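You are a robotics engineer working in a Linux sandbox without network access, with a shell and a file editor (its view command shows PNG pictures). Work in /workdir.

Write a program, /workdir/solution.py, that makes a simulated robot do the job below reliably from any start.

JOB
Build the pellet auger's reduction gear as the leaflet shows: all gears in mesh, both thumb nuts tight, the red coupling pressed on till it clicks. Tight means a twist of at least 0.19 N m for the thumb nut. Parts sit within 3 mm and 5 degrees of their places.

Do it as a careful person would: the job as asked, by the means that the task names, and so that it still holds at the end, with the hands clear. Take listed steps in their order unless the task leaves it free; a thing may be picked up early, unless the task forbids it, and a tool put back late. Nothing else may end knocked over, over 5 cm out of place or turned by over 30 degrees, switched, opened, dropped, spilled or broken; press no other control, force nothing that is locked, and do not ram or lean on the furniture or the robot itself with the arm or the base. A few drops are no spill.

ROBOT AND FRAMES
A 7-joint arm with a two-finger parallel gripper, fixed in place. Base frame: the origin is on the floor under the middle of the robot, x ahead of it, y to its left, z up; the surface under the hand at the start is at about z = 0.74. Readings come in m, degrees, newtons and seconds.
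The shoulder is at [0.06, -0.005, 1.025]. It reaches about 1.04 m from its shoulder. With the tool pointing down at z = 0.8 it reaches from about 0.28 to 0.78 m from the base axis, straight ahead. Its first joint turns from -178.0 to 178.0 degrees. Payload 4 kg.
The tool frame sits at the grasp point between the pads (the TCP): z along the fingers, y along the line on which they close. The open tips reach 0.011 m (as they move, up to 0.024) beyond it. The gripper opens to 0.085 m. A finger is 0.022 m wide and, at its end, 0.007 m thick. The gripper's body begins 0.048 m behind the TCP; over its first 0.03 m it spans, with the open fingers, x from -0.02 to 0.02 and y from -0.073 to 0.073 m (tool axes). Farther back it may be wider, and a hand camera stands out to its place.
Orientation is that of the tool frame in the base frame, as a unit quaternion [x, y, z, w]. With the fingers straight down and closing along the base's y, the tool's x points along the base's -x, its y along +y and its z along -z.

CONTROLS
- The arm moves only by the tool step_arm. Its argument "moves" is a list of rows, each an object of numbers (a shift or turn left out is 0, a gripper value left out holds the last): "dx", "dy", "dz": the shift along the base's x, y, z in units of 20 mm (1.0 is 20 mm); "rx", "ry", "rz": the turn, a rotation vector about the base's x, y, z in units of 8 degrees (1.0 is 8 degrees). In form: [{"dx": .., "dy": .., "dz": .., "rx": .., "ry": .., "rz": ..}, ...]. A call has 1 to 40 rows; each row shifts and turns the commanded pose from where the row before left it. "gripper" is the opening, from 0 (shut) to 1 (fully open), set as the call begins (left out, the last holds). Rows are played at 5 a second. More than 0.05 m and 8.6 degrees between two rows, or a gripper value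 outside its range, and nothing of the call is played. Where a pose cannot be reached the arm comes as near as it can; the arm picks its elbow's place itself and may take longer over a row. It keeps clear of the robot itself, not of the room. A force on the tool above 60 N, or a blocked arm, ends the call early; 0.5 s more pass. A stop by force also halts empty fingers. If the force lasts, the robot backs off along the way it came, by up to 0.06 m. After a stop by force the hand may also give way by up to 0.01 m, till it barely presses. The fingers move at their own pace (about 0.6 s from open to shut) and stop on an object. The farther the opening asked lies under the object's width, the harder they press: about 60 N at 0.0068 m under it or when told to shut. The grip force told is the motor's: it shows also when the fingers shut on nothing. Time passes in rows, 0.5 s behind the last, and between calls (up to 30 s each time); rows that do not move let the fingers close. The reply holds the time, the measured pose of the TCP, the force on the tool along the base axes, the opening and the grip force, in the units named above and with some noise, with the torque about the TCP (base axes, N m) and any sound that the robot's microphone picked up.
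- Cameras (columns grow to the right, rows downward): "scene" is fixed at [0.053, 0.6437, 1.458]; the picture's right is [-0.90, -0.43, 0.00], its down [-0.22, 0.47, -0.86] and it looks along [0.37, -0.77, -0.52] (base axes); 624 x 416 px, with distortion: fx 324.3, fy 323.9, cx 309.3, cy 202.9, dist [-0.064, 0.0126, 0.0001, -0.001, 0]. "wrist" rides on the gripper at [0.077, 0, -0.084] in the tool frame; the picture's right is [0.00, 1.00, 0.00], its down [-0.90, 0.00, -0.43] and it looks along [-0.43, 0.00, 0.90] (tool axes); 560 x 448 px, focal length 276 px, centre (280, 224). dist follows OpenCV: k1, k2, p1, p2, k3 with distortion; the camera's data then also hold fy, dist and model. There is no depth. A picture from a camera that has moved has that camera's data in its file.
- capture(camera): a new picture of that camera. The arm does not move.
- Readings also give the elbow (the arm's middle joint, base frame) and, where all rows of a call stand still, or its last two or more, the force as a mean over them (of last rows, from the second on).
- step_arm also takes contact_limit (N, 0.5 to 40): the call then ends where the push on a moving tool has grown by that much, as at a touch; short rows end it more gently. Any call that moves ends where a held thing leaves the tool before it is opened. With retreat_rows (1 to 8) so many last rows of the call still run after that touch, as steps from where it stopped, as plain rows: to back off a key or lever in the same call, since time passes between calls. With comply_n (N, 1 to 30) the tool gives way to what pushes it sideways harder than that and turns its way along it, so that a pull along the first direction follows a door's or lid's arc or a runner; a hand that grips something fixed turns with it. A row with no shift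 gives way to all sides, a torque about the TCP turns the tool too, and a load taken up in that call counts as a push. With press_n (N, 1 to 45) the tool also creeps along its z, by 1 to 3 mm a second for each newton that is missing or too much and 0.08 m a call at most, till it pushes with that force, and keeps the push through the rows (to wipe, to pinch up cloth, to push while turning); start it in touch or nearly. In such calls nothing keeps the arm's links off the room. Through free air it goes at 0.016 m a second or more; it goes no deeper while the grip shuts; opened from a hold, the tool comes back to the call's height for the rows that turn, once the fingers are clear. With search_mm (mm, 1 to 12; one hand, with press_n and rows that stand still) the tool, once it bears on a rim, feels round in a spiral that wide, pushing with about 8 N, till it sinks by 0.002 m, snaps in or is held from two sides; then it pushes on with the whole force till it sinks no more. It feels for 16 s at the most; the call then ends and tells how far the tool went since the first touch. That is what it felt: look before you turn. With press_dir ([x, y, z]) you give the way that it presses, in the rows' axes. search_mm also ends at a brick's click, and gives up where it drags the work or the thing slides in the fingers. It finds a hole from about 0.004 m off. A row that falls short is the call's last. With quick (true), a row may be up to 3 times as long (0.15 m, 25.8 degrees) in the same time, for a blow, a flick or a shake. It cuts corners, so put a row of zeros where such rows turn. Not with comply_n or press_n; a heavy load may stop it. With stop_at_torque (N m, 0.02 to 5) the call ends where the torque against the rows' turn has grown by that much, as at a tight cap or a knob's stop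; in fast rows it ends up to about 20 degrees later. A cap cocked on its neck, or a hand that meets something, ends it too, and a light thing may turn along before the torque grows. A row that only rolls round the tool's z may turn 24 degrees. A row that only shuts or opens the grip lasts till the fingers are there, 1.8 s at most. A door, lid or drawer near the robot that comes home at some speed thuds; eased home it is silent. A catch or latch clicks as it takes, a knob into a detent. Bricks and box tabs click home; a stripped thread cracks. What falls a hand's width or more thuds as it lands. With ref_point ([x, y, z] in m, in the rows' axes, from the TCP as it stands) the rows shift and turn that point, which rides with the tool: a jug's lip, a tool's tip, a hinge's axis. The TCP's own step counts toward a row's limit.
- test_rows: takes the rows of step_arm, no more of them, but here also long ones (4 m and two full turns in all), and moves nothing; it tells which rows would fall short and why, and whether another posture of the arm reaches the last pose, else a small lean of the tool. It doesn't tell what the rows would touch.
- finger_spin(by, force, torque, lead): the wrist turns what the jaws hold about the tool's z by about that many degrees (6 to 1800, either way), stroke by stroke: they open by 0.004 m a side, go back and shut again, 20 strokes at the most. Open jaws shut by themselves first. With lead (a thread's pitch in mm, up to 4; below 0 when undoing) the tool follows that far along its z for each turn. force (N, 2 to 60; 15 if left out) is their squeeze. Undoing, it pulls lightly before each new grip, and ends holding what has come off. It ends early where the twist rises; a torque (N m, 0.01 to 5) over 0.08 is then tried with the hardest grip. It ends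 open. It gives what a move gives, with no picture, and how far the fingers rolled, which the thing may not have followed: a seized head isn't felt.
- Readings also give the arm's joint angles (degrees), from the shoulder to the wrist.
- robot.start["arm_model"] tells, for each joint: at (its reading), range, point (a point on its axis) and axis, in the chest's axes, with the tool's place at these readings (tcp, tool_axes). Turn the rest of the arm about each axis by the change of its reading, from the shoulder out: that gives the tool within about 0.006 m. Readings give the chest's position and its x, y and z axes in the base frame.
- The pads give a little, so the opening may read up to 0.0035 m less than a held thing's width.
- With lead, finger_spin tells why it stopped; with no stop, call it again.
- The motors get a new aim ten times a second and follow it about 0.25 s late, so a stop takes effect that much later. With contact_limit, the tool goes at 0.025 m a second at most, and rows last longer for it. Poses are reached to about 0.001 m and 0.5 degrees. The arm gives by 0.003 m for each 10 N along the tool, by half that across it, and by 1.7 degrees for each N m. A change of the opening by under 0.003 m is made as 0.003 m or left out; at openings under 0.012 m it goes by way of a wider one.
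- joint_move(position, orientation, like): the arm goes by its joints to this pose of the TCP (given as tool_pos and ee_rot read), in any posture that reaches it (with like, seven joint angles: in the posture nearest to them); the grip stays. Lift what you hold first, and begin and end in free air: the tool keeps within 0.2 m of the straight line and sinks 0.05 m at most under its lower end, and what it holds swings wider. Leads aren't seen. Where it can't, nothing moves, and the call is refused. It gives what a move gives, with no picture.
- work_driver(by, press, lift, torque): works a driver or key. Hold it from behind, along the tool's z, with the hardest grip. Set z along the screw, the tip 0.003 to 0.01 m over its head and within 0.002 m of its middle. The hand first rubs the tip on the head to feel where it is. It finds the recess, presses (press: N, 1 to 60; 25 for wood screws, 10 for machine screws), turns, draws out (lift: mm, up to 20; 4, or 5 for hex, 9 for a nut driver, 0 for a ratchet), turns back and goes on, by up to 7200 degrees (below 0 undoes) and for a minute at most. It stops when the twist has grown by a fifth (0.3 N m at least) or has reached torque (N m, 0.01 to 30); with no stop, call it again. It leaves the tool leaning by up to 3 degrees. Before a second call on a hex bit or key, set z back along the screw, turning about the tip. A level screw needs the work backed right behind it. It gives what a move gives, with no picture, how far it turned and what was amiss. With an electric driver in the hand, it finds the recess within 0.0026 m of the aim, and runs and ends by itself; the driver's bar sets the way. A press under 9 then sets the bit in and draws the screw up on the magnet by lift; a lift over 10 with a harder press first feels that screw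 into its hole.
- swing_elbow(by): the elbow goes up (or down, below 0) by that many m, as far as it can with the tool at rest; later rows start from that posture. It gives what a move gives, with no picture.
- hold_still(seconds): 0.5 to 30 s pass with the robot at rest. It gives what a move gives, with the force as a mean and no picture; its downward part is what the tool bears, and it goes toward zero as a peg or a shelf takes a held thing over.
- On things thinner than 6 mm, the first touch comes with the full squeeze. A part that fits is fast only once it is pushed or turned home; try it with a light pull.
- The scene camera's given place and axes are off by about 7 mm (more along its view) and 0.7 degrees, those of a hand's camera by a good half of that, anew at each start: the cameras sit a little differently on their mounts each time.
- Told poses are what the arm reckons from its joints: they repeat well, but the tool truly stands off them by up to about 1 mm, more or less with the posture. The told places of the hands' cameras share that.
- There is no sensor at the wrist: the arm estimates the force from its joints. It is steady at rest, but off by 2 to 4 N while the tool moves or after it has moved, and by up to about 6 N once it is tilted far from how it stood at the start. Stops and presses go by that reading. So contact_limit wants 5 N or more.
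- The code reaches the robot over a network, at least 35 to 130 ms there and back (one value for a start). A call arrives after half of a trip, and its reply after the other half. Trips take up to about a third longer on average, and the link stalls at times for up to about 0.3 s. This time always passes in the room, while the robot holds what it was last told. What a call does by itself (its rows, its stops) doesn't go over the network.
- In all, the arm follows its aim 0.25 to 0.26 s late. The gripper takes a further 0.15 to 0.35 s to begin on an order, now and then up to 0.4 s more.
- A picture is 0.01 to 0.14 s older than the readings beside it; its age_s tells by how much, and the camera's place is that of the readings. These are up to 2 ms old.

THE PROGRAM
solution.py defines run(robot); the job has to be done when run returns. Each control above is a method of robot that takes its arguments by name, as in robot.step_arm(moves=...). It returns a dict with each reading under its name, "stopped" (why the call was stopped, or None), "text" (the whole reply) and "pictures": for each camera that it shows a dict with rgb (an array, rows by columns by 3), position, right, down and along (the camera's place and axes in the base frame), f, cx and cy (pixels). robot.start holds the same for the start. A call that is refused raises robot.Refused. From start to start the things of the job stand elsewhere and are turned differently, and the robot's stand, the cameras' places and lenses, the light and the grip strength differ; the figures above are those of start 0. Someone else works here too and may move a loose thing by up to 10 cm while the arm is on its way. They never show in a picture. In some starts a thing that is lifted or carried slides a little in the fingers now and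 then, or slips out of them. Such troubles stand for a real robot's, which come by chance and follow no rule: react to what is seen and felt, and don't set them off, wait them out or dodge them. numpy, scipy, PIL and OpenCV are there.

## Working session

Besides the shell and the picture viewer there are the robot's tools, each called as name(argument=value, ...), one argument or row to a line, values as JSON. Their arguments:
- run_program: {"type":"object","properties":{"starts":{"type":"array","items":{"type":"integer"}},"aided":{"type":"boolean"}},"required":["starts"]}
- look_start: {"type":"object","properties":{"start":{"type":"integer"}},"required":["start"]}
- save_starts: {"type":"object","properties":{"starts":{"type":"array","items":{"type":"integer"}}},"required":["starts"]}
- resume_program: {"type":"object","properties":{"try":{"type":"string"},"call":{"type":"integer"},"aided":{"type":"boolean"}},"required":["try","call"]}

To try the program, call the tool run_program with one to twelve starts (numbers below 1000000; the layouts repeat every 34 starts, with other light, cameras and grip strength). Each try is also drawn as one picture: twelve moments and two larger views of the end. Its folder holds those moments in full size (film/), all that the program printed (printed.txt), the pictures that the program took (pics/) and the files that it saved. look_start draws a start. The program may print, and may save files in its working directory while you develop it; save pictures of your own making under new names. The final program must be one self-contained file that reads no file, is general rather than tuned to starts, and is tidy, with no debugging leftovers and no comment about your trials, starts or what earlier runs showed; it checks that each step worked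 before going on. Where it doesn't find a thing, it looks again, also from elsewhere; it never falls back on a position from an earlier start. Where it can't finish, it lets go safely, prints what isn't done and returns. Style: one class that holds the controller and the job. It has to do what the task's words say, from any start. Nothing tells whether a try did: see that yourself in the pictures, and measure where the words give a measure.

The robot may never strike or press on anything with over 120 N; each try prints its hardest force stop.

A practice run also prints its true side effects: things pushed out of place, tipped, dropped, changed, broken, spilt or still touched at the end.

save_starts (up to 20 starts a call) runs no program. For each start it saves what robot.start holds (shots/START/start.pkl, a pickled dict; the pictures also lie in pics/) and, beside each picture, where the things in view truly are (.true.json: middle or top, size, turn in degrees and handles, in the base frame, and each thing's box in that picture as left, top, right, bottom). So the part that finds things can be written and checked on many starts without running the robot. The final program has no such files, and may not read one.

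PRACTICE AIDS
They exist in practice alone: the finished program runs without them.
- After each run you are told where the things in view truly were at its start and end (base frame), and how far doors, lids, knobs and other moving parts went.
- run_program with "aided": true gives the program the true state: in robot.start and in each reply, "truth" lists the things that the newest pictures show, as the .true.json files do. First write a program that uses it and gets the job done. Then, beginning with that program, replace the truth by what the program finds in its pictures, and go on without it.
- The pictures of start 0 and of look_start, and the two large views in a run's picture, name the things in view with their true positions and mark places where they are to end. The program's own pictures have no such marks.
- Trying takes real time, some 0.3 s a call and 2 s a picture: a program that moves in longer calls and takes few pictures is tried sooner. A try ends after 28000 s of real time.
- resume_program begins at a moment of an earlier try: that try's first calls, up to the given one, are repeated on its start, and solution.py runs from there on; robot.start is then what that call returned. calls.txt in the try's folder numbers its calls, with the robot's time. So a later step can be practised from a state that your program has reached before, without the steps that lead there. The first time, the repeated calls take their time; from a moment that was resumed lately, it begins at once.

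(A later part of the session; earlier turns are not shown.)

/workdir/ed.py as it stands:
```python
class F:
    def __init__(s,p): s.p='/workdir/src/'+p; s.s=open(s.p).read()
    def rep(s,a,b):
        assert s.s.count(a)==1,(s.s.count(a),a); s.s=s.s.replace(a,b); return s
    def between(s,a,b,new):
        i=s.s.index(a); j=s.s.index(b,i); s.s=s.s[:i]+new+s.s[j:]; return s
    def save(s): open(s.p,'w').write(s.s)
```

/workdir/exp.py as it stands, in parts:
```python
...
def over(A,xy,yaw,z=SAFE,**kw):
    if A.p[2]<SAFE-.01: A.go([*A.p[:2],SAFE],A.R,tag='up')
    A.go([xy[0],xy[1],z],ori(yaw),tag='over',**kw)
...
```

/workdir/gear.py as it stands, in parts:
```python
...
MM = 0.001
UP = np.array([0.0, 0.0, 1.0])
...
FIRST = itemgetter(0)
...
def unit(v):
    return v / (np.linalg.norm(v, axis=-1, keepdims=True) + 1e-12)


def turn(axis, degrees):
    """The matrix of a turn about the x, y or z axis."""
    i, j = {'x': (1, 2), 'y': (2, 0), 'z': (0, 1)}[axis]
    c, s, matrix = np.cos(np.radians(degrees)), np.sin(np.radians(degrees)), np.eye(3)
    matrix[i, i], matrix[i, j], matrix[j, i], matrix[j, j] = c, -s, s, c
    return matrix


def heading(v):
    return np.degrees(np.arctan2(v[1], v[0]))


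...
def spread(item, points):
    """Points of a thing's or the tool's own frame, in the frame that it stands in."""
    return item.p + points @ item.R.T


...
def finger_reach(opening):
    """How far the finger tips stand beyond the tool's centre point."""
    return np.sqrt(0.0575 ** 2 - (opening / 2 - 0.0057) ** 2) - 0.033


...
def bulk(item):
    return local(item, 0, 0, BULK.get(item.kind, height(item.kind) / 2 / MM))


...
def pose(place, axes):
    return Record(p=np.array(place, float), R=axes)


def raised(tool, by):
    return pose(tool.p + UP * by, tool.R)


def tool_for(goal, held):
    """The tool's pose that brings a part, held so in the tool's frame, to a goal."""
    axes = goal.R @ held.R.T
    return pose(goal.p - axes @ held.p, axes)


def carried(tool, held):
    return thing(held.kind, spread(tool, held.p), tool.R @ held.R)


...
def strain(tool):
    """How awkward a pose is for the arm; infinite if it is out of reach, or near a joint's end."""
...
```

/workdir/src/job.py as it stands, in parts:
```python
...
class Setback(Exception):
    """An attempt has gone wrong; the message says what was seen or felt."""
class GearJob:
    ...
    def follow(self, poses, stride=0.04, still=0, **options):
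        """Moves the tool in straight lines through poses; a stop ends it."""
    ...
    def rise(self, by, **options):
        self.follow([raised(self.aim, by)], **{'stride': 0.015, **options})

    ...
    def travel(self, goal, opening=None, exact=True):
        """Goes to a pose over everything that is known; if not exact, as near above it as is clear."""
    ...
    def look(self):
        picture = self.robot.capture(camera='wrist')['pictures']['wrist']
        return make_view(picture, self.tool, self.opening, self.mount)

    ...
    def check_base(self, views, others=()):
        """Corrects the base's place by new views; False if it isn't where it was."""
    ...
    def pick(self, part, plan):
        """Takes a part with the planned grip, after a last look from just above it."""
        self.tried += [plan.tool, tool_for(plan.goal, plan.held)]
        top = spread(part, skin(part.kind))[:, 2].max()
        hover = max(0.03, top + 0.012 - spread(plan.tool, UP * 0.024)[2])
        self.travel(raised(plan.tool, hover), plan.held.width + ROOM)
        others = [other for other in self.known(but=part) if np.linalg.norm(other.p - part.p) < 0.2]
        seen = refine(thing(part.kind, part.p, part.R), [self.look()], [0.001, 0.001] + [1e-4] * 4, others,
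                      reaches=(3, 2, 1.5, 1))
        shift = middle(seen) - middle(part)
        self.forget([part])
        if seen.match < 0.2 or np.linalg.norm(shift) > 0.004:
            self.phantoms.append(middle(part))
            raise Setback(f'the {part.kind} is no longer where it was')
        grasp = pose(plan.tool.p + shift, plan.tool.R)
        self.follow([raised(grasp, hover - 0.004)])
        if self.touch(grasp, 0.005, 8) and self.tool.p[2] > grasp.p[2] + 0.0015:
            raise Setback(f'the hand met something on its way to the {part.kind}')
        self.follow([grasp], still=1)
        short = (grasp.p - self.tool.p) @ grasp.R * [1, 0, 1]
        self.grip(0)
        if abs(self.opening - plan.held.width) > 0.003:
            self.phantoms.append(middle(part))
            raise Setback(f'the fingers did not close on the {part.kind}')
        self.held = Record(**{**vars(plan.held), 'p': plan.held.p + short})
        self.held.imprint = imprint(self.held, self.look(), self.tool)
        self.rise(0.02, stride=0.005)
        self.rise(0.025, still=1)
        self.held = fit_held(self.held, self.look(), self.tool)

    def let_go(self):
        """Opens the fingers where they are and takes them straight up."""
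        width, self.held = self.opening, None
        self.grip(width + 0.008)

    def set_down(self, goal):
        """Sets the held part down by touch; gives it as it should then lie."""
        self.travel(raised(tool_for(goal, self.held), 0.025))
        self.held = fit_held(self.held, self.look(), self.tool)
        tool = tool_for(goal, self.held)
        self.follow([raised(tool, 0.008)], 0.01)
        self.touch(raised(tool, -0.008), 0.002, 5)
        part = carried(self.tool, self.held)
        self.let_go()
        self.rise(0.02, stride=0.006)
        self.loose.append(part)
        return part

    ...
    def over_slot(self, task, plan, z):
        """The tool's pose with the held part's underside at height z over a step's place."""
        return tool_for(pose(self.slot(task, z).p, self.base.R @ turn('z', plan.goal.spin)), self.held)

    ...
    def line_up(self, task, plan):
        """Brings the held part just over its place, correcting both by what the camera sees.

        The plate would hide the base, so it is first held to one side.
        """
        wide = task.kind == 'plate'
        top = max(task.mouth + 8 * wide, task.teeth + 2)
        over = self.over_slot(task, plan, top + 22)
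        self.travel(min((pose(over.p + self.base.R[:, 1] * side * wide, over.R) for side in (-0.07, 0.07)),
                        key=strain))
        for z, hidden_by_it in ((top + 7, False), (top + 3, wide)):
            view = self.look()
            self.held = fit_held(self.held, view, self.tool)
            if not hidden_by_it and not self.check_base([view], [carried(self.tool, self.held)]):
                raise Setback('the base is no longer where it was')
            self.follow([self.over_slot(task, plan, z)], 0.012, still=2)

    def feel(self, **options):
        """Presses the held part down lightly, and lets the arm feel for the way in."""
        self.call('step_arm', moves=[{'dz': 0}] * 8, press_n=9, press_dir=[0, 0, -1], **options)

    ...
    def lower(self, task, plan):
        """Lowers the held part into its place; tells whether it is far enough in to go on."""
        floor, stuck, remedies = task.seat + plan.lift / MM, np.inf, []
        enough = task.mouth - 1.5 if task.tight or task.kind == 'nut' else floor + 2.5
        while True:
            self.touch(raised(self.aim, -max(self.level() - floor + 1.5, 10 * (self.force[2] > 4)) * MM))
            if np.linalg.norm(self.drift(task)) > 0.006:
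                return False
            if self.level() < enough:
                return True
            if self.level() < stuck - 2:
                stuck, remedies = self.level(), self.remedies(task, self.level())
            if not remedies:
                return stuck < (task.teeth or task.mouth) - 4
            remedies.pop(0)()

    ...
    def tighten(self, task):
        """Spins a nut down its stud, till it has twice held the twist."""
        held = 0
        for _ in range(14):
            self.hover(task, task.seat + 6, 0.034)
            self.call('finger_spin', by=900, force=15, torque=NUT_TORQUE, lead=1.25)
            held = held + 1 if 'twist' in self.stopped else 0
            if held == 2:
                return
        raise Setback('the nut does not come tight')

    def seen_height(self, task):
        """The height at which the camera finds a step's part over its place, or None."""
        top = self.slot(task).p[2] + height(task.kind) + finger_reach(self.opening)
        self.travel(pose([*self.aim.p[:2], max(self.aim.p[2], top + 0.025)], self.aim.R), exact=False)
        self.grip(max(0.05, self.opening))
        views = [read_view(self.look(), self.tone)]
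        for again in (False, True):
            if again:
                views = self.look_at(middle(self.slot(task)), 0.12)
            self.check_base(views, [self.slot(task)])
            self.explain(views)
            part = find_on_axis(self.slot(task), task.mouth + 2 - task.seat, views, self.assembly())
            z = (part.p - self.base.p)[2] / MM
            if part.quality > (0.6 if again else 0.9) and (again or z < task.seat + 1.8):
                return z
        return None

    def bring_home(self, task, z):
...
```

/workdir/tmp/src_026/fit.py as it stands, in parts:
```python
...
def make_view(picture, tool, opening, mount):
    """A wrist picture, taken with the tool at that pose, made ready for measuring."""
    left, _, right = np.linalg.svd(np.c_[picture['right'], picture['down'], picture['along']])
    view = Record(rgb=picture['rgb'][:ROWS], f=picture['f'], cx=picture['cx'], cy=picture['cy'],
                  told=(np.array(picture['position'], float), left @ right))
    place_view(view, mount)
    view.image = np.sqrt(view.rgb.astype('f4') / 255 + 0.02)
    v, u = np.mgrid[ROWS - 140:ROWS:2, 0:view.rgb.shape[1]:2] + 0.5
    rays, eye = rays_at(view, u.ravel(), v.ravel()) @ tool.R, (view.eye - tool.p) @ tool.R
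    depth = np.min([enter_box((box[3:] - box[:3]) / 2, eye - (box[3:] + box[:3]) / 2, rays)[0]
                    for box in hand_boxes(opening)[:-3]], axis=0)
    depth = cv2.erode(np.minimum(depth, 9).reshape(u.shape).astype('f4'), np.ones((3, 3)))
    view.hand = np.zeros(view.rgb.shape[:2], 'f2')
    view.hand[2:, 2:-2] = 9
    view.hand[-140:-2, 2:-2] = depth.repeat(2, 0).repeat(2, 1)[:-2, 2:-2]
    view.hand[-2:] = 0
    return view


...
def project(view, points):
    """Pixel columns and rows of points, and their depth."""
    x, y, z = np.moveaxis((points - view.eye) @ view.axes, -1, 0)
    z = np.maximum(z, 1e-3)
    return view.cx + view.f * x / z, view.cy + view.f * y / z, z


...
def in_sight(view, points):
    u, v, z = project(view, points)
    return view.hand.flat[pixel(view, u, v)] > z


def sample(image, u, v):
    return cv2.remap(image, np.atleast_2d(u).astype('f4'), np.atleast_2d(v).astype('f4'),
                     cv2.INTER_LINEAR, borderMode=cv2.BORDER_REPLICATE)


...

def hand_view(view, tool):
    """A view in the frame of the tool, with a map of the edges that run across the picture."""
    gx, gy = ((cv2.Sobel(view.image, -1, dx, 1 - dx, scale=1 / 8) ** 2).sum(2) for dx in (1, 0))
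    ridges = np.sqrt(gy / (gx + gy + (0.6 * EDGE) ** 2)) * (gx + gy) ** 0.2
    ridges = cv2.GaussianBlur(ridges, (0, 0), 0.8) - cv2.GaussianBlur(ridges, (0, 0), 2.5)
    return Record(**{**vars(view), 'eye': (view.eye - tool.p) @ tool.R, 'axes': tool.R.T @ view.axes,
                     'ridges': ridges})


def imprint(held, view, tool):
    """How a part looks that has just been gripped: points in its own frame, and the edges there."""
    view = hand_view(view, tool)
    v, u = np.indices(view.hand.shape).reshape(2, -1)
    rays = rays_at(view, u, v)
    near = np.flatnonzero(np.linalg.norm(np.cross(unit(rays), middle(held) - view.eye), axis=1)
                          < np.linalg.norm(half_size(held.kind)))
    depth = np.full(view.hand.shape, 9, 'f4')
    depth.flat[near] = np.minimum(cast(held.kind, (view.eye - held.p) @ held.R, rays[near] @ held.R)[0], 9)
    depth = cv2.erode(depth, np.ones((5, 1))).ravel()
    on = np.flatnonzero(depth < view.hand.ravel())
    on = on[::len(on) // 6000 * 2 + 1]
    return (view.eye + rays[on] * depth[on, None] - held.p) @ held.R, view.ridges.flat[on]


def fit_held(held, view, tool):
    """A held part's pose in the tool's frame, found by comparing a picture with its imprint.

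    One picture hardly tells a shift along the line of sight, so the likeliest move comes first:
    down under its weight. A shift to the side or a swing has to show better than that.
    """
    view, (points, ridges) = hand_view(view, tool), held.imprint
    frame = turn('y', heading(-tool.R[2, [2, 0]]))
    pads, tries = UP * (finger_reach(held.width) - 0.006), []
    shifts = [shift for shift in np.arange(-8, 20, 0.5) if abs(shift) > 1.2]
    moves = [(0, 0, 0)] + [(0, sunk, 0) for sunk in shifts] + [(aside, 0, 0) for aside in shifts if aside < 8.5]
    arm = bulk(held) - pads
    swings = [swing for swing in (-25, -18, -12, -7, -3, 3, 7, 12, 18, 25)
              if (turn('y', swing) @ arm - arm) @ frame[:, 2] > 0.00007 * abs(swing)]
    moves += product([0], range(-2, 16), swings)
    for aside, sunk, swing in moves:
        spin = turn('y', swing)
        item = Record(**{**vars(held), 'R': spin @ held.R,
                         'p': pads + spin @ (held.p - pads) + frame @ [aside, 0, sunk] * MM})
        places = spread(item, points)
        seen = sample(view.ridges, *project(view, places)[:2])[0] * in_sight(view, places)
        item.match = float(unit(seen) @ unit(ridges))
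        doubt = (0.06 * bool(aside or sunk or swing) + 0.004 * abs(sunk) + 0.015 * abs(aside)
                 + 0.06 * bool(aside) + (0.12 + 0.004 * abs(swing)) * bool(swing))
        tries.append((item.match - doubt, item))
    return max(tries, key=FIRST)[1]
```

```bash
cd /workdir && cat src/shapes.py
```

```text
"""Builds the pellet auger's reduction gear with a wrist camera and a two-finger gripper."""
from collections import Counter
from contextlib import suppress
from functools import lru_cache, partial
from itertools import product
from operator import itemgetter
from types import SimpleNamespace as Record

import cv2
import numpy as np
from scipy import ndimage
from scipy.spatial.transform import Rotation

MM = 0.001
UP = np.array([0.0, 0.0, 1.0])
TABLE = 0.740
CORNERS = np.array(list(product((-1, 1), repeat=3)))
FIRST = itemgetter(0)

# ------------------------------------------------------------------------------------------------
# Shapes. Sizes are in mm; z runs up from the underside of a thing as it sits when fitted.
# ------------------------------------------------------------------------------------------------

# Round things: a first point (r, z), then (r, z, material of the stretch that ends there).
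PROFILES = {
    'bearing': [(5.2, 0), (7.6, 0, 'steel'), (10.5, 0, 'black'), (12.8, 0, 'steel'),
                (12.8, 8, 'steel'), (10.5, 8, 'steel'), (7.6, 8, 'black'), (5.2, 8, 'steel'),
                (5.2, 0, 'bore')],
    'pin': [(0, 0), (2.6, 0, 'steel'), (3.9, 1.5, 'steel'), (3.9, 55.5, 'steel'),
            (2.6, 57, 'steel'), (0, 57, 'steel')],
    'short spacer': [(4.3, 0), (7.4, 0, 'brass'), (7.4, 13, 'brass'), (4.3, 13, 'brass'),
                     (4.3, 0, 'bore')],
    'long spacer': [(4.5, 0), (8.8, 0, 'black'), (8.8, 41, 'black'), (4.5, 41, 'black'),
                    (4.5, 0, 'bore')],
    'wheel': [(0, 0), (3.5, 0, 'steel'), (4.85, 1.5, 'steel'), (4.85, 9, 'steel'),
              (27, 9, 'brass'), (27, 19.5, 'brass'), (6.75, 19.5, 'brass'), (6.75, 44, 'steel'),
              (4.85, 44, 'steel'), (4.85, 75, 'steel'), (3.5, 76.5, 'steel'), (0, 76.5, 'steel')],
    'double gear': [(4.2, 0), (11.2, 0, 'nylon'), (11.2, 14.5, 'nylon'), (27, 14.5, 'nylon'),
                    (27, 25.5, 'nylon'), (7.2, 25.5, 'nylon'), (7.2, 27, 'nylon'),
                    (4.2, 27, 'nylon'), (4.2, 0, 'bore')],
    'pinion': [(0, 0), (3.5, 0, 'steel'), (4.85, 1.5, 'steel'), (4.85, 7.5, 'steel'),
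               (7, 7.5, 'steel'), (7, 31, 'steel'), (11.2, 31, 'black'), (11.2, 45, 'black'),
               (4.85, 45, 'black'), (4.85, 68.5, 'steel'), (3.5, 70, 'steel'), (0, 70, 'steel')],
    'nut': [(4.3, 0), (7.4, 0, 'brass'), (7.4, 7, 'brass'), (12.4, 7, 'brass'),
            (12.4, 17, 'brass'), (4.3, 17, 'brass'), (4.3, 0, 'bore')],
    'coupling': [(0, 16), (5.2, 16, 'bore'), (5.2, 0, 'bore'), (12.4, 0, 'red'), (12.4, 15, 'red'),
                 (12.4, 20, 'black'), (12.4, 24, 'red'), (0, 24, 'red')],
    'stud': [(0, 0), (4, 0, 'steel'), (4, 63, 'steel'), (0, 63, 'steel')],
    'pin holder': [(4.3, 0), (11, 0, 'wood'), (11, 14, 'wood'), (4.3, 14, 'wood'),
                   (4.3, 0, 'bore')],
    'shaft holder': [(5, 0), (12, 0, 'wood'), (12, 11, 'wood'), (5, 11, 'wood'), (5, 0, 'bore')],
    'peg': [(0, 0), (3.2, 0, 'wood'), (3.2, 10, 'wood'), (0, 10, 'wood')],
}
# Toothed rims, by the radius that stands for them in a profile: teeth, root and tip radius.
TEETH = {27: (27, 24.5, 29), 11.2: (11, 8.5, 13)}
# The rim of each gear whose teeth are fitted: its radius, and the heights of its two faces.
RIMS = {'wheel': (27, 9, 19.5), 'double gear': (27, 14.5, 25.5), 'pinion': (11.2, 31, 45)}
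# Flat things: half length, half width, height, corner radius, material, holes as (x, r, z).
SLABS = {
    'base': (132, 40, 16, 9, 'green', [(x, r, z) for s in (-1, 1) for x, r, z in (
        (s * 57.5, 13.4, 16), (s * 19.2, 4.3, 16))]),
    'plate': (125, 23, 10, 7, 'steel', [(x, r, z) for s in (-1, 1) for x, r, z in (
        (s * 57.5, 13.3, 10), (s * 57.5, 7.3, 5), (s * 19.2, 4.3, 10), (s * 111, 4.75, 10))]),
    'label': (18, 9, 0.2, 1, 'red', []),
    'board': (115, 140, 12, 0, 'board', []),
    'sheet': (225, 165, 1, 0, 'print', []),
}


def unit(v):
    return v / (np.linalg.norm(v, axis=-1, keepdims=True) + 1e-12)


def turn(axis, degrees):
    """The matrix of a turn about the x, y or z axis."""
    i, j = {'x': (1, 2), 'y': (2, 0), 'z': (0, 1)}[axis]
    c, s, matrix = np.cos(np.radians(degrees)), np.sin(np.radians(degrees)), np.eye(3)
    matrix[i, i], matrix[i, j], matrix[j, i], matrix[j, j] = c, -s, s, c
    return matrix


def heading(v):
    return np.degrees(np.arctan2(v[1], v[0]))


def angle(a, b):
    return np.degrees(np.arccos(np.clip(unit(a) @ unit(b), -1, 1)))


def thing(kind, place, axes=np.eye(3)):
    """A thing whose underside's middle is at place; the third of its axes is its own up."""
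    return Record(kind=kind, p=np.array(place, float), R=np.array(axes, float))


def local(item, x, y, z):
    """The point of a thing at x, y, z mm in its own frame."""
    return item.p + item.R @ np.array([x, y, z]) * MM


@lru_cache(None)
def stretches(kind):
    """Rows r0, z0, r1, z1 (m) of a round thing's profile."""
    corners = np.array([point[:2] for point in PROFILES[kind]], float) * MM
    return np.hstack([corners[:-1], corners[1:]])


@lru_cache(None)
def height(kind):
    return SLABS[kind][2] * MM if kind in SLABS else stretches(kind)[:, 1::2].max()


@lru_cache(None)
def half_size(kind):
    """Half the sides (m) of the box round a thing."""
    if kind in SLABS:
        return np.array([SLABS[kind][0] * MM, SLABS[kind][1] * MM, height(kind) / 2])
    radius = TEETH[RIMS[kind][0]][2] * MM if kind in RIMS else stretches(kind)[:, 0].max()
    return np.array([radius, radius, height(kind) / 2])


def middle(item):
    return item.p + item.R[:, 2] * height(item.kind) / 2


def enter_box(half, origins, rays):
    """The length at which rays enter a box round the origin, and the axis that they cross."""
    rays = np.where(abs(rays) < 1e-9, 1e-9, rays)
    a, b = (-half - origins) / rays, (half - origins) / rays
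    near, far = np.minimum(a, b), np.maximum(a, b).min(1)
    length = near.max(1)
    return np.where((length < far) & (length > 0), length, np.inf), near.argmax(1)


def cast(kind, eye, rays):
    """Where rays, in a thing's own frame, first meet it: their length, the stretch, its normal."""
    if kind in SLABS:
        length, axis = enter_box(half_size(kind), eye - UP * height(kind) / 2, rays)
        return length, 0 * axis, -np.eye(3)[axis] * np.sign(rays)
    r0, z0, r1, z1 = stretches(kind).T[:, :, None]
    (ox, oy, oz), (dx, dy, dz) = eye, rays.T
    a, b, c = dx * dx + dy * dy + 1e-12, ox * dx + oy * dy, ox * ox + oy * oy
    taper = (r1 - r0) / np.where(z0 == z1, np.inf, z1 - z0)
    start, growth = r0 + taper * (oz - z0), taper * dz
    with np.errstate(invalid='ignore', divide='ignore'):
        flat = (z0 - oz) / dz
        rr = c + flat * (2 * b + a * flat)
        on_face = (z0 == z1) & (rr >= np.minimum(r0, r1) ** 2) & (rr <= np.maximum(r0, r1) ** 2)
        a, b, c = a - growth * growth, b - start * growth, c - start * start
        wall = (-b - np.sign(z1 - z0) * np.sqrt(b * b - a * c)) / a
        z = oz + wall * dz
        on_wall = (z0 != z1) & (z >= np.minimum(z0, z1)) & (z <= np.maximum(z0, z1))
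    lengths = np.where(on_face, flat, np.where(on_wall, wall, np.inf))
    lengths[lengths <= 0] = np.inf
    length, stretch = lengths.min(0), lengths.argmin(0)
    outward = unit((eye + rays * np.minimum(length, 9)[:, None]) * [1, 1, 0])
    return length, stretch, unit(outward * (z1 - z0)[stretch] + UP * (r0 - r1)[stretch])


def circle(r, z, step, x=0.0):
    around = np.linspace(0, 2 * np.pi, max(8, int(2 * np.pi * r / step)), endpoint=False)
    c, s, zero = np.cos(around), np.sin(around), 0 * around
    return np.c_[x + r * c, r * s, z + zero, -s, c, zero]


def line(a, b, step):
    a, b = np.array(a, float), np.array(b, float)
    count = max(1, int(round(np.linalg.norm(b - a) / step)))
    share = (np.arange(count)[:, None] + 0.5) / count
    return np.c_[a + share * (b - a), np.tile(unit(b - a), (count, 1))]


@lru_cache(None)
def creases(kind, step):
    """Points and directions (rows of six, m) along the edges that are fixed on a thing."""
    if kind in SLABS:
        x, y, z, corner, _, holes = SLABS[kind]
        rows = [line((corner - x, side, z), (x - corner, side, z), 2 * step) for side in (-y, y)]
        rows += [line((end, corner - y, z), (end, y - corner, z), 2 * step) for end in (-x, x)]
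        rows += [circle(r, level, step, place) for place, r, level in holes]
    else:
        corners = sorted({point[:2] for point in PROFILES[kind] if point[0] > 0})
        rows = [circle(r, z, step) for r, z in corners if r not in TEETH]
    return np.vstack(rows) * [MM, MM, MM, 1, 1, 1]


@lru_cache(None)
def flanks(kind, z):
    """Rows like creases along the flanks of a gear's teeth, on its face at height z."""
    count, root, tip = TEETH[RIMS[kind][0]]
    tooth = np.vstack([line((root + 0.4, side * 2.0, z), (tip - 0.4, side * 0.7, z), 1.8)
                       for side in (-1, 1)]).reshape(-1, 3)
    rows = np.vstack([tooth @ turn('z', 360 * k / count).T for k in range(count)])
    return rows.reshape(-1, 6) * [MM, MM, MM, 1, 1, 1]


def outline(kind, eye, step, teeth=True):
    """The edges of a thing that an eye (in the thing's frame) sees, as rows like creases."""
    rows = [creases(kind, step)]
    if kind in SLABS:
        return rows[0]
    away, distance = np.hypot(*eye[:2]), np.linalg.norm(eye)
    for r, z0, r1, z1 in stretches(kind):
        if z1 > z0 and r1 == r and away > 2 * r:
            r += MM * (round(r / MM, 2) in TEETH)
            for around in np.arctan2(eye[1], eye[0]) + np.arccos(r / away) * np.array([-1, 1]):
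                x, y = r * np.cos(around), r * np.sin(around)
                rows.append(line((x, y, z0), (x, y, z1), step * MM * distance / away))
    if teeth and kind in RIMS:
        rows.append(flanks(kind, RIMS[kind][1 + int(eye[2] > RIMS[kind][1] * MM)]))
    rows = np.vstack(rows)
    return rows[cast(kind, eye, rows[:, :3] - eye)[0] > 1 - 0.6 * MM / distance]


def pieces_of(item):
    """A thing, and for the base its label and two studs as well."""
    fixed = (('label', -110, -27.5), ('stud', -111, 0), ('stud', 111, 0)) * (item.kind == 'base')
    return [item] + [thing(kind, local(item, x, y, 16), item.R) for kind, x, y in fixed]


def hidden(points, eye, items):
    """Which points have one of the things between them and the eye."""
    out = np.zeros(len(points), bool)
    for item in items:
        length = cast(item.kind, (eye - item.p) @ item.R, (points - eye) @ item.R)[0]
        out |= length < 1 - MM / np.linalg.norm(points - eye, axis=1)
    return out


def box_skin(low, high, step):
    """Points on the faces of a box."""
    grid = np.stack(np.meshgrid(*[np.linspace(a, b, int(np.ceil((b - a) / step)) + 1)
                                  for a, b in zip(low, high)]), -1).reshape(-1, 3)
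    return grid[((grid == low) | (grid == high)).any(1)]


@lru_cache(None)
def skin(kind):
    """Points all over a thing, in its own frame; a toothed rim counts as full."""
    if kind in SLABS:
        return box_skin(half_size(kind) * [-1, -1, 0], half_size(kind) * [1, 1, 2], 2 * MM)
    corners = [(TEETH[r][2] if r in TEETH else r, z) for r, z, *_ in PROFILES[kind]]
    rings = [np.linspace(a, b, int(np.hypot(*np.subtract(a, b)) / 2) + 2)
             for a, b in zip(corners, corners[1:])]
    return np.vstack([circle(r, z, 2)[:, :3] for r, z in np.vstack(rings)]) * MM


def spread(item, points):
    """Points of a thing's or the tool's own frame, in the frame that it stands in."""
    return item.p + points @ item.R.T


def patch(centre, half, step, leaflet=None):
    """A square piece of the ground plan in cells, rows along y.

    free tells where things may stand: not on the robot's stand, nor in or behind the leaflet.
    top is the height of the table and the leaflet.
    """
    corner, cells = np.array(centre[:2]) - half, int(2 * half / step) + 1
    places = (corner + np.indices((cells, cells)).T * step).astype('f4')
    free, top = np.linalg.norm(places, axis=2) > 0.22, np.full((cells, cells), TABLE, 'f4')
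    if leaflet:
        along, back = np.moveaxis((places - leaflet.p[:2]) @ leaflet.R[:2, :2], 2, 0)
        aside = abs(along) - leaflet.length / 2
        free &= (back < -0.004) | (aside > 0.01 + back / 2)
        top += (aside < 0.012) * np.clip((back + 0.008) * 1.7, 0, 0.275)
    return Record(corner=corner, step=step, cells=cells, free=free, top=top)


def cell(area, points):
    """The rows and columns of an area's cells that points lie over."""
    index = np.clip((points[..., :2] - area.corner) / area.step + 0.5, 0, area.cells - 1).astype(int)
    return index[..., 1], index[..., 0]


def cover(values, area, points, value):
    """Sets the cells of an area that lie among some points to a value."""
    corners = ((points[:, :2] - area.corner) / area.step).round().astype('i4')
    return cv2.fillConvexPoly(values, cv2.convexHull(corners), value)


def relief(area, items, margin):
    """An area with things standing on it.

    top holds their heights, spread sideways by a margin; floor those of the table and boards.
    """
    top, floor = area.top.copy(), np.full_like(area.top, TABLE)
    for piece in [piece for item in items for piece in pieces_of(item)]:
        points = spread(piece, skin(piece.kind))
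        np.maximum.at(top, cell(area, points), points[:, 2].astype('f4'))
        if piece.kind == 'board':
            cover(floor, area, spread(piece, CORNERS * (half_size('board') - 0.003)),
                  piece.p[2] + height('board'))
    wide = 2 * round(margin / area.step) + 1
    return Record(**{**vars(area), 'top': cv2.dilate(top, np.ones((wide, wide))), 'floor': floor})


def clash(ground, points):
    """How far points would have to rise to be clear of a relief; below 0 if they are."""
    return float((ground.top[cell(ground, points)] - points[:, 2]).max())


def hull(area, items, leaflet, margin):
    """The cells of an area that lie among things and the leaflet's foot, or within a margin."""
    points = [spread(item, CORNERS * half_size(item.kind)) for item in items]
    if leaflet:
        points.append(spread(leaflet, CORNERS * [leaflet.length / 2, 0, 0]))
    outside = cover(np.ones(area.free.shape, 'u1'), area, np.vstack(points), 0)
    return cv2.distanceTransform(outside, cv2.DIST_L2, 5) <= margin / area.step


def finger_reach(opening):
    """How far the finger tips stand beyond the tool's centre point."""
    return np.sqrt(0.0575 ** 2 - (opening / 2 - 0.0057) ** 2) - 0.033


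def hand_boxes(opening):
    """The hand as boxes in the tool frame: rows of the lowest, then the highest corner."""
    y, z = opening / 2 / MM, finger_reach(opening) / MM
    finger = [(11, y, y + 7, z - 40, z), (8.5, y + 7, y + 13, z - 50, z - 9),
              (13.5, y + 5, y + 32, z - 60, z - 45), (19.5, y / 2, y + 12, -66, z - 47),
              (14, 20, 58 + y * 0.36, -80, z - 55)]
    rows = [(-x, min(s * y0, s * y1), z0, x, max(s * y0, s * y1), z1)
            for x, y0, y1, z0, z1 in finger for s in (-1, 1)]
    rows += [(-38, -45, -150, 38, 45, -62), (30, -46, -125, 98, 46, -74),
             (-47, -47, -330, 47, 47, -150)]
    return np.array(rows) * MM
```

```bash
cd /workdir && cp -r src tmp/src_029 && cat > e1.py <<'EOF'
from ed import F
f=F('fit.py')
f.rep("""                  told=(np.array(picture['position'], float), left @ right))""",
"""                  told=(np.array(picture['position'], float), left @ right), tool=tool)""")
f.rep('''def hand_view(view, tool):''','''def hand_view(view):''')
f.rep('''    return Record(**{**vars(view), 'eye': (view.eye - tool.p) @ tool.R, 'axes': tool.R.T @ view.axes,
                     'ridges': ridges})''','''    return Record(**{**vars(view), 'eye': (view.eye - view.tool.p) @ view.tool.R,
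                     'axes': view.tool.R.T @ view.axes, 'ridges': ridges})''')
f.rep('def imprint(held, view, tool):','def imprint(held, view):')
f.rep('''    view = hand_view(view, tool)
    v, u''','''    view = hand_view(view)
    v, u''')
i=f.s.index('def fit_held(')
f.s=f.s[:i]+'''def slides(held, tool):
    """The poses to which a held part may have slid, each with how unlikely that is.

    Pictures hardly tell a shift along the line of sight, so the likeliest move is favoured:
    down under its weight. A shift to the side, a swing or a rise has to show better than that.
    """
    frame = turn('y', heading(-tool.R[2, [2, 0]]))
    pads = UP * (finger_reach(held.width) - 0.006)
    arm = bulk(held) - pads
    swings = [swing for swing in (-25, -18, -12, -7, -3, 3, 7, 12, 18, 25)
              if (turn('y', swing) @ arm - arm) @ frame[:, 2] > 0.00007 * abs(swing)]
    moves = [(0.06 + 0.004 * sunk, 0, sunk, 0) for sunk in np.arange(2.5, 20, 0.5)]
    moves += [(0.18 + 0.015 * risen, 0, -risen, 0) for risen in np.arange(2.5, 8.5, 0.5)]
    moves += [(0.12 + 0.015 * aside, aside * way, 0, 0) for aside in np.arange(2, 8.5, 0.5) for way in (-1, 1)]
    moves += [(0.18 + 0.004 * (sunk + abs(swing)), 0, sunk, swing) for sunk in range(16) for swing in swings]
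    for doubt, aside, sunk, swing in moves:
        spin = turn('y', swing)
        place = pads + spin @ (held.p - pads) + frame @ [aside, 0, sunk] * MM
        yield doubt, Record(**{**vars(held), 'p': place, 'R': spin @ held.R})


def fit_held(held, views):
    """A held part as views compared with its imprint show it; the same one if it hasn't slid."""
    views, (points, ridges), tries = [hand_view(view) for view in views], held.imprint, []
    for doubt, item in [(0, held), *slides(held, views[0].tool)]:
        places = spread(item, points)
        seen = [sample(view.ridges, *project(view, places)[:2])[0] * in_sight(view, places) for view in views]
        item.match = float(np.mean(unit(np.array(seen)) @ unit(ridges)))
        tries.append((item.match - doubt, item))
    return max(tries, key=FIRST)[1]
'''
f.save()
f=F('job.py')
f.rep('''        self.held.imprint = imprint(self.held, self.look(), self.tool)
        self.rise(0.02, stride=0.005)
        self.rise(0.025, still=1)
        self.held = fit_held(self.held, self.look(), self.tool)
''','''        self.held.imprint = imprint(self.held, self.look())
        self.rise(0.02, stride=0.005)
        self.rise(0.025, still=1)
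        self.check_hold()

    def check_hold(self):
        """Sees whether the held part has slid in the fingers; gives the view if it plainly hasn't.

        Edges behind the part can feign a slide, so then it is looked at in two more places.
        """
        views, start = [self.look()], self.aim
        if fit_held(self.held, views) is self.held:
            return views[0]
        self.rise(0.03)
        for side in (-0.06, 0.06):
            self.travel(pose(start.p + self.base.R @ [0, side, 0.05], start.R), exact=False)
            views.append(self.look())
        self.held = fit_held(self.held, views)
        return None

    def bring(self, goal):
        """Brings the held part to a pose, however it sits in the fingers by then; gives a view."""
        self.travel(tool_for(goal, self.held))
        view = self.check_hold()
        if view is None:
            self.travel(tool_for(goal, self.held))
        return view or self.look()
''')
f.rep('''        self.travel(raised(tool_for(goal, self.held), 0.025))
        self.held = fit_held(self.held, self.look(), self.tool)
        tool = tool_for(goal, self.held)
''','''        self.bring(raised(goal, 0.025))
        tool = tool_for(goal, self.held)
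''')
f.between('''        over = self.over_slot(task, plan, top + 22)''','''    def feel(self''','''        over = carried(self.over_slot(task, plan, top + 22), self.held)
        view = self.bring(min((pose(over.p + self.base.R[:, 1] * side * wide, over.R) for side in (-0.07, 0.07)),
                              key=lambda goal: strain(tool_for(goal, self.held))))
        for z in (top + 7, top + 3):
            if not self.check_base([view or self.look()], [carried(self.tool, self.held)]):
                raise Setback('the base is no longer where it was')
            view = None
            self.follow([self.over_slot(task, plan, top + 3 if wide else z)], 0.012, still=2, contact_limit=8)
            if wide:
                break

''')
f.save()
EOF
python3 e1.py && sed -n '/def line_up/,/def feel/p' src/job.py
```

```text
    def line_up(self, task, plan):
        """Brings the held part just over its place, correcting both by what the camera sees.

        The plate would hide the base, so it is first held to one side.
        """
        wide = task.kind == 'plate'
        top = max(task.mouth + 8 * wide, task.teeth + 2)
        over = carried(self.over_slot(task, plan, top + 22), self.held)
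        view = self.bring(min((pose(over.p + self.base.R[:, 1] * side * wide, over.R) for side in (-0.07, 0.07)),
                              key=lambda goal: strain(tool_for(goal, self.held))))
        for z in (top + 7, top + 3):
            if not self.check_base([view or self.look()], [carried(self.tool, self.held)]):
                raise Setback('the base is no longer where it was')
            view = None
            self.follow([self.over_slot(task, plan, top + 3 if wide else z)], 0.012, still=2, contact_limit=8)
            if wide:
                break

    def feel(self, **options):
```

```bash
cd /workdir && cat > e1.py <<'EOF'
from ed import F
f=F('job.py')
f.between('''    def check_hold(self):''','''    def let_go(self):''','''    def check_hold(self):
        """Sees whether the held part has slid in the fingers; tells whether the arm moved for that.

        Edges behind the part can feign a slide, so one has to show from two more places.
        """
        views, start, before = [self.look()], self.aim, self.held
        self.held = fit_held(before, views)
        if self.held is before:
            return False
        for side in (-0.06, 0.06):
            self.travel(pose(start.p + self.base.R @ [0, side, 0.05], start.R), exact=False)
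            views.append(self.look())
        self.held = fit_held(before, views)
        return True

    def bring(self, goal):
        """Brings the held part to a pose, however it sits in the fingers by then."""
        self.travel(tool_for(goal, self.held))
        if self.check_hold():
            self.travel(tool_for(goal, self.held))

''')
f.between('''        over = carried(self.over_slot(task, plan, top + 22)''','''    def feel(self''','''        over = carried(self.over_slot(task, plan, top + 22), self.held)
        goals = [pose(over.p + self.base.R[:, 1] * side * wide, over.R) for side in (-0.07, 0.07)]
        self.bring(min(goals, key=lambda goal: strain(tool_for(goal, self.held))))
        for z, hidden_by_it in ((top + 7, False), (top + 3, wide)):
            if not hidden_by_it and not self.check_base([self.look()], [carried(self.tool, self.held)]):
                raise Setback('the base is no longer where it was')
            self.follow([self.over_slot(task, plan, z)], 0.012, still=2, contact_limit=8)

''')
f.rep("enough = task.mouth - 1.5 if task.tight or task.kind == 'nut' else floor + 2.5",
      "enough = task.mouth - 1.5 if task.tight else task.mouth - 2.7 if task.kind == 'nut' else floor + 2.5")
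f.rep('''lead=1.25)
''','''lead=1.25)
            if self.opening < 0.02:
                raise Setback('the fingers find no nut on the stud')
''')
f.rep('''            if part.quality > (0.6 if again else 0.9) and (again or z < task.seat + 1.8):
                return z
        return None
''','''            if not again and not slender and part.quality > 0.9 and z < task.seat + 1.8:
                return z
        return z if part.quality > (0.8 if slender else 0.6) else None
''')
f.rep('''        """The height at which the camera finds a step's part over its place, or None."""
''','''        """The height at which the camera finds a step's part over its place, or None.

        One view can't tell a pin in its hole from one that stands beside it, nearer to the camera.
        """
        slender = task.kind == 'pin'
''')
f.save()
EOF
python3 e1.py && sed -n '/def seen_height/,/def bring_home/p' src/job.py; grep -h "finge" runs/029_start{89,78}/trace.txt | cut -c1-330 | head -30
```

```text
    def seen_height(self, task):
        """The height at which the camera finds a step's part over its place, or None.

        One view can't tell a pin in its hole from one that stands beside it, nearer to the camera.
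        """
        slender = task.kind == 'pin'
        top = self.slot(task).p[2] + height(task.kind) + finger_reach(self.opening)
        self.travel(pose([*self.aim.p[:2], max(self.aim.p[2], top + 0.025)], self.aim.R), exact=False)
        self.grip(max(0.05, self.opening))
        views = [read_view(self.look(), self.tone)]
        for again in (False, True):
            if again:
                views = self.look_at(middle(self.slot(task)), 0.12)
            self.check_base(views, [self.slot(task)])
            self.explain(views)
            part = find_on_axis(self.slot(task), task.mouth + 2 - task.seat, views, self.assembly())
            z = (part.p - self.base.p)[2] / MM
            if not again and not slender and part.quality > 0.9 and z < task.seat + 1.8:
                return z
        return z if part.quality > (0.8 if slender else 0.6) else None

    def bring_home(self, task, z):
 773.6    !! the bearing slipped from the fingers
 965.9    .640 finge by: 900, force: 15, torque: 0.28, lead: 1.25 p[0.3841 0.4443 0.8331] F[-0.8 -1.   0.2] w0.0384 q[  75   49   39   83  -34   60 -162] fingers rolled: 900.0 | strokes: 6
1041.5    .644 finge by: 900, force: 15, torque: 0.28, lead: 1.25 p[0.3838 0.4441 0.8338] F[-1.  -0.3  1.8] w0.0384 q[  74   48   38   82  -32   60 -164] fingers rolled: 900.0 | strokes: 6
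1094.4    .648 finge by: 900, force: 15, torque: 0.28, lead: 1.25 p[0.3845 0.4448 0.8361] F[-1.6  0.4 -0.1] w0.0392 q[ 54  44   1  80  -1  56 -48] fingers rolled: 391.0 | strokes: 5 | stopped: the twist at the wrist rose to the torque asked for
1108.9    .652 finge by: 900, force: 15, torque: 0.28, lead: 1.25 p[0.3846 0.4447 0.8364] F[-0.7 -1.4  1. ] w0.038 q[ 54  44   1  81  -1  55 -48] fingers rolled: 0.0 | strokes: 2 | stopped: the twist at the wrist rose to the torque asked for
1135.1   !! the nut slipped from the fingers
1246.2    .713 finge by: 900, force: 15, torque: 0.28, lead: 1.25 p[0.5444 0.2937 0.8334] F[-1.3  0.6  0.5] w0.0384 q[  51   50   40   79  -35   63 -164] fingers rolled: 880.0 | strokes: 6
1320.8    .717 finge by: 900, force: 15, torque: 0.28, lead: 1.25 p[0.5444 0.2935 0.8328] F[-1.8 -0.8  1.4] w0.0384 q[  51   51   39   78  -34   63 -165] fingers rolled: 900.0 | strokes: 6
1372.3    .721 finge by: 900, force: 15, torque: 0.28, lead: 1.25 p[0.5445 0.294  0.8345] F[-1.2 -0.9 -0.2] w0.0388 q[ 32  46   2  77  -2  57 -37] fingers rolled: 373.0 | strokes: 5 | stopped: the twist at the wrist rose to the torque asked for
1386.3    .725 finge by: 900, force: 15, torque: 0.28, lead: 1.25 p[0.5447 0.2938 0.8357] F[-1.8 -0.2  0.9] w0.038 q[ 32  46   2  77  -2  57 -38] fingers rolled: 0.0 | strokes: 2 | stopped: the twist at the wrist rose to the torque asked for
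 542.5   !! the long spacer slipped from the fingers
1272.7    .797 finge by: 900, force: 15, torque: 0.28, lead: 1.25 p[0.5999 0.2366 0.8359] F[ 1.1 -0.2  1.7] w0.014 q[ 26  49   6  71  -6  61 -45] fingers rolled: 596.0 | strokes: 7
1351.7    .801 finge by: 900, force: 15, torque: 0.28, lead: 1.25 p[0.5989 0.238  0.8355] F[1.7 0.4 1.2] w0.014 q[ 31  49  16  71 -14  61 -79] fingers rolled: 760.0 | strokes: 7
1405.2    .805 finge by: 900, force: 15, torque: 0.28, lead: 1.25 p[0.5992 0.2367 0.8374] F[ 0.6 -0.2  0.5] w0.014 q[ 27  48   7  71  -6  60 -48] fingers rolled: 304.0 | strokes: 6 | stopped: it turns too hard, or the strokes slip, at about 0.24 N m
1482.2    .809 finge by: 900, force: 15, torque: 0.28, lead: 1.25 p[0.6006 0.2377 0.8364] F[0.8 1.3 0. ] w0.014 q[  40   51   33   73  -28   63 -140] fingers rolled: 648.0 | strokes: 7
1548.2    .813 finge by: 900, force: 15, torque: 0.28, lead: 1.25 p[0.6003 0.2367 0.8367] F[ 1.2  0.3 -0.2] w0.014 q[  42   53   39   72  -34   66 -166] fingers rolled: 750.0 | strokes: 5
1623.1    .817 finge by: 900, force: 15, torque: 0.28, lead: 1.25 p[0.6001 0.2359 0.8354] F[0.4 1.6 0.8] w0.014 q[ 32  49  16  72 -14  61 -79] fingers rolled: 440.0 | strokes: 8
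1663.6    .821 finge by: 900, force: 15, torque: 0.28, lead: 1.25 p[0.5996 0.2367 0.8361] F[0.8 0.1 0.5] w0.014 q[ 29  49  10  71  -9  61 -59] fingers rolled: 124.0 | strokes: 5 | stopped: it turns too hard, or the strokes slip, at about 0.25 N m
1728.5    .825 finge by: 900, force: 15, torque: 0.28, lead: 1.25 p[0.5995 0.2361 0.8372] F[0.5 0.7 1. ] w0.014 q[  36   50   25   72  -21   62 -110] fingers rolled: 401.0 | strokes: 8 | stopped: it turns too hard, or the strokes slip, at about 0.24 N m
1795.3    .829 finge by: 900, force: 15, torque: 0.28, lead: 1.25 p[0.5991 0.2363 0.8358] F[0.9 1.1 2.6] w0.014 q[21 49 -4 71  4 60 -8] fingers rolled: 410.0 | strokes: 6 | stopped: it turns too hard, or the strokes slip, at about 0.24 N m
1851.5    .833 finge by: 900, force: 15, torque: 0.28, lead: 1.25 p[0.5987 0.2363 0.837 ] F[1.6 0.3 1.3] w0.014 q[ 25  49   3  71  -4  60 -35] fingers rolled: 360.0 | strokes: 6 | stopped: it turns too hard, or the strokes slip, at about 0.23 N m
1926.9    .837 finge by: 900, force: 15, torque: 0.28, lead: 1.25 p[0.6    0.2364 0.8357] F[ 0.6  0.3 -0.3] w0.014 q[  43   53   39   72  -34   66 -165] fingers rolled: 691.0 | strokes: 7
1989.6    .841 finge by: 900, force: 15, torque: 0.28, lead: 1.25 p[0.6013 0.2373 0.8358] F[0.8 0.  0.7] w0.014 q[  42   53   39   72  -34   66 -165] fingers rolled: 540.0 | strokes: 6
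2057.9    .845 finge by: 900, force: 15, torque: 0.28, lead: 1.25 p[0.5999 0.2364 0.8371] F[0.4 0.2 0.1] w0.014 q[  42   53   39   72  -34   66 -164] fingers rolled: 720.0 | strokes: 5
2108.5    .849 finge by: 900, force: 15, torque: 0.28, lead: 1.25 p[0.599  0.236  0.8359] F[ 0.6 -0.2  0.2] w0.014 q[ 25  49   4  72  -3  60 -36] fingers rolled: 180.0 | strokes: 5 | stopped: the twist at the wrist rose to the torque asked for
2224.4    .891 finge by: 900, force: 15, torque: 0.28, lead: 1.25 p[0.5993 0.2361 0.8335] F[0.2 0.7 0.5] w0.0385 q[  43   53   39   73  -33   65 -162] fingers rolled: 880.0 | strokes: 6
2286.7    .895 finge by: 900, force: 15, torque: 0.28, lead: 1.25 p[0.5995 0.236  0.8342] F[0.7 1.6 0.3] w0.0385 q[  43   53   39   73  -33   65 -162] fingers rolled: 720.0 | strokes: 5
    self.call('finger_spin', by=900, force=15, torque=NUT_TORQUE, lead=1.25)
```

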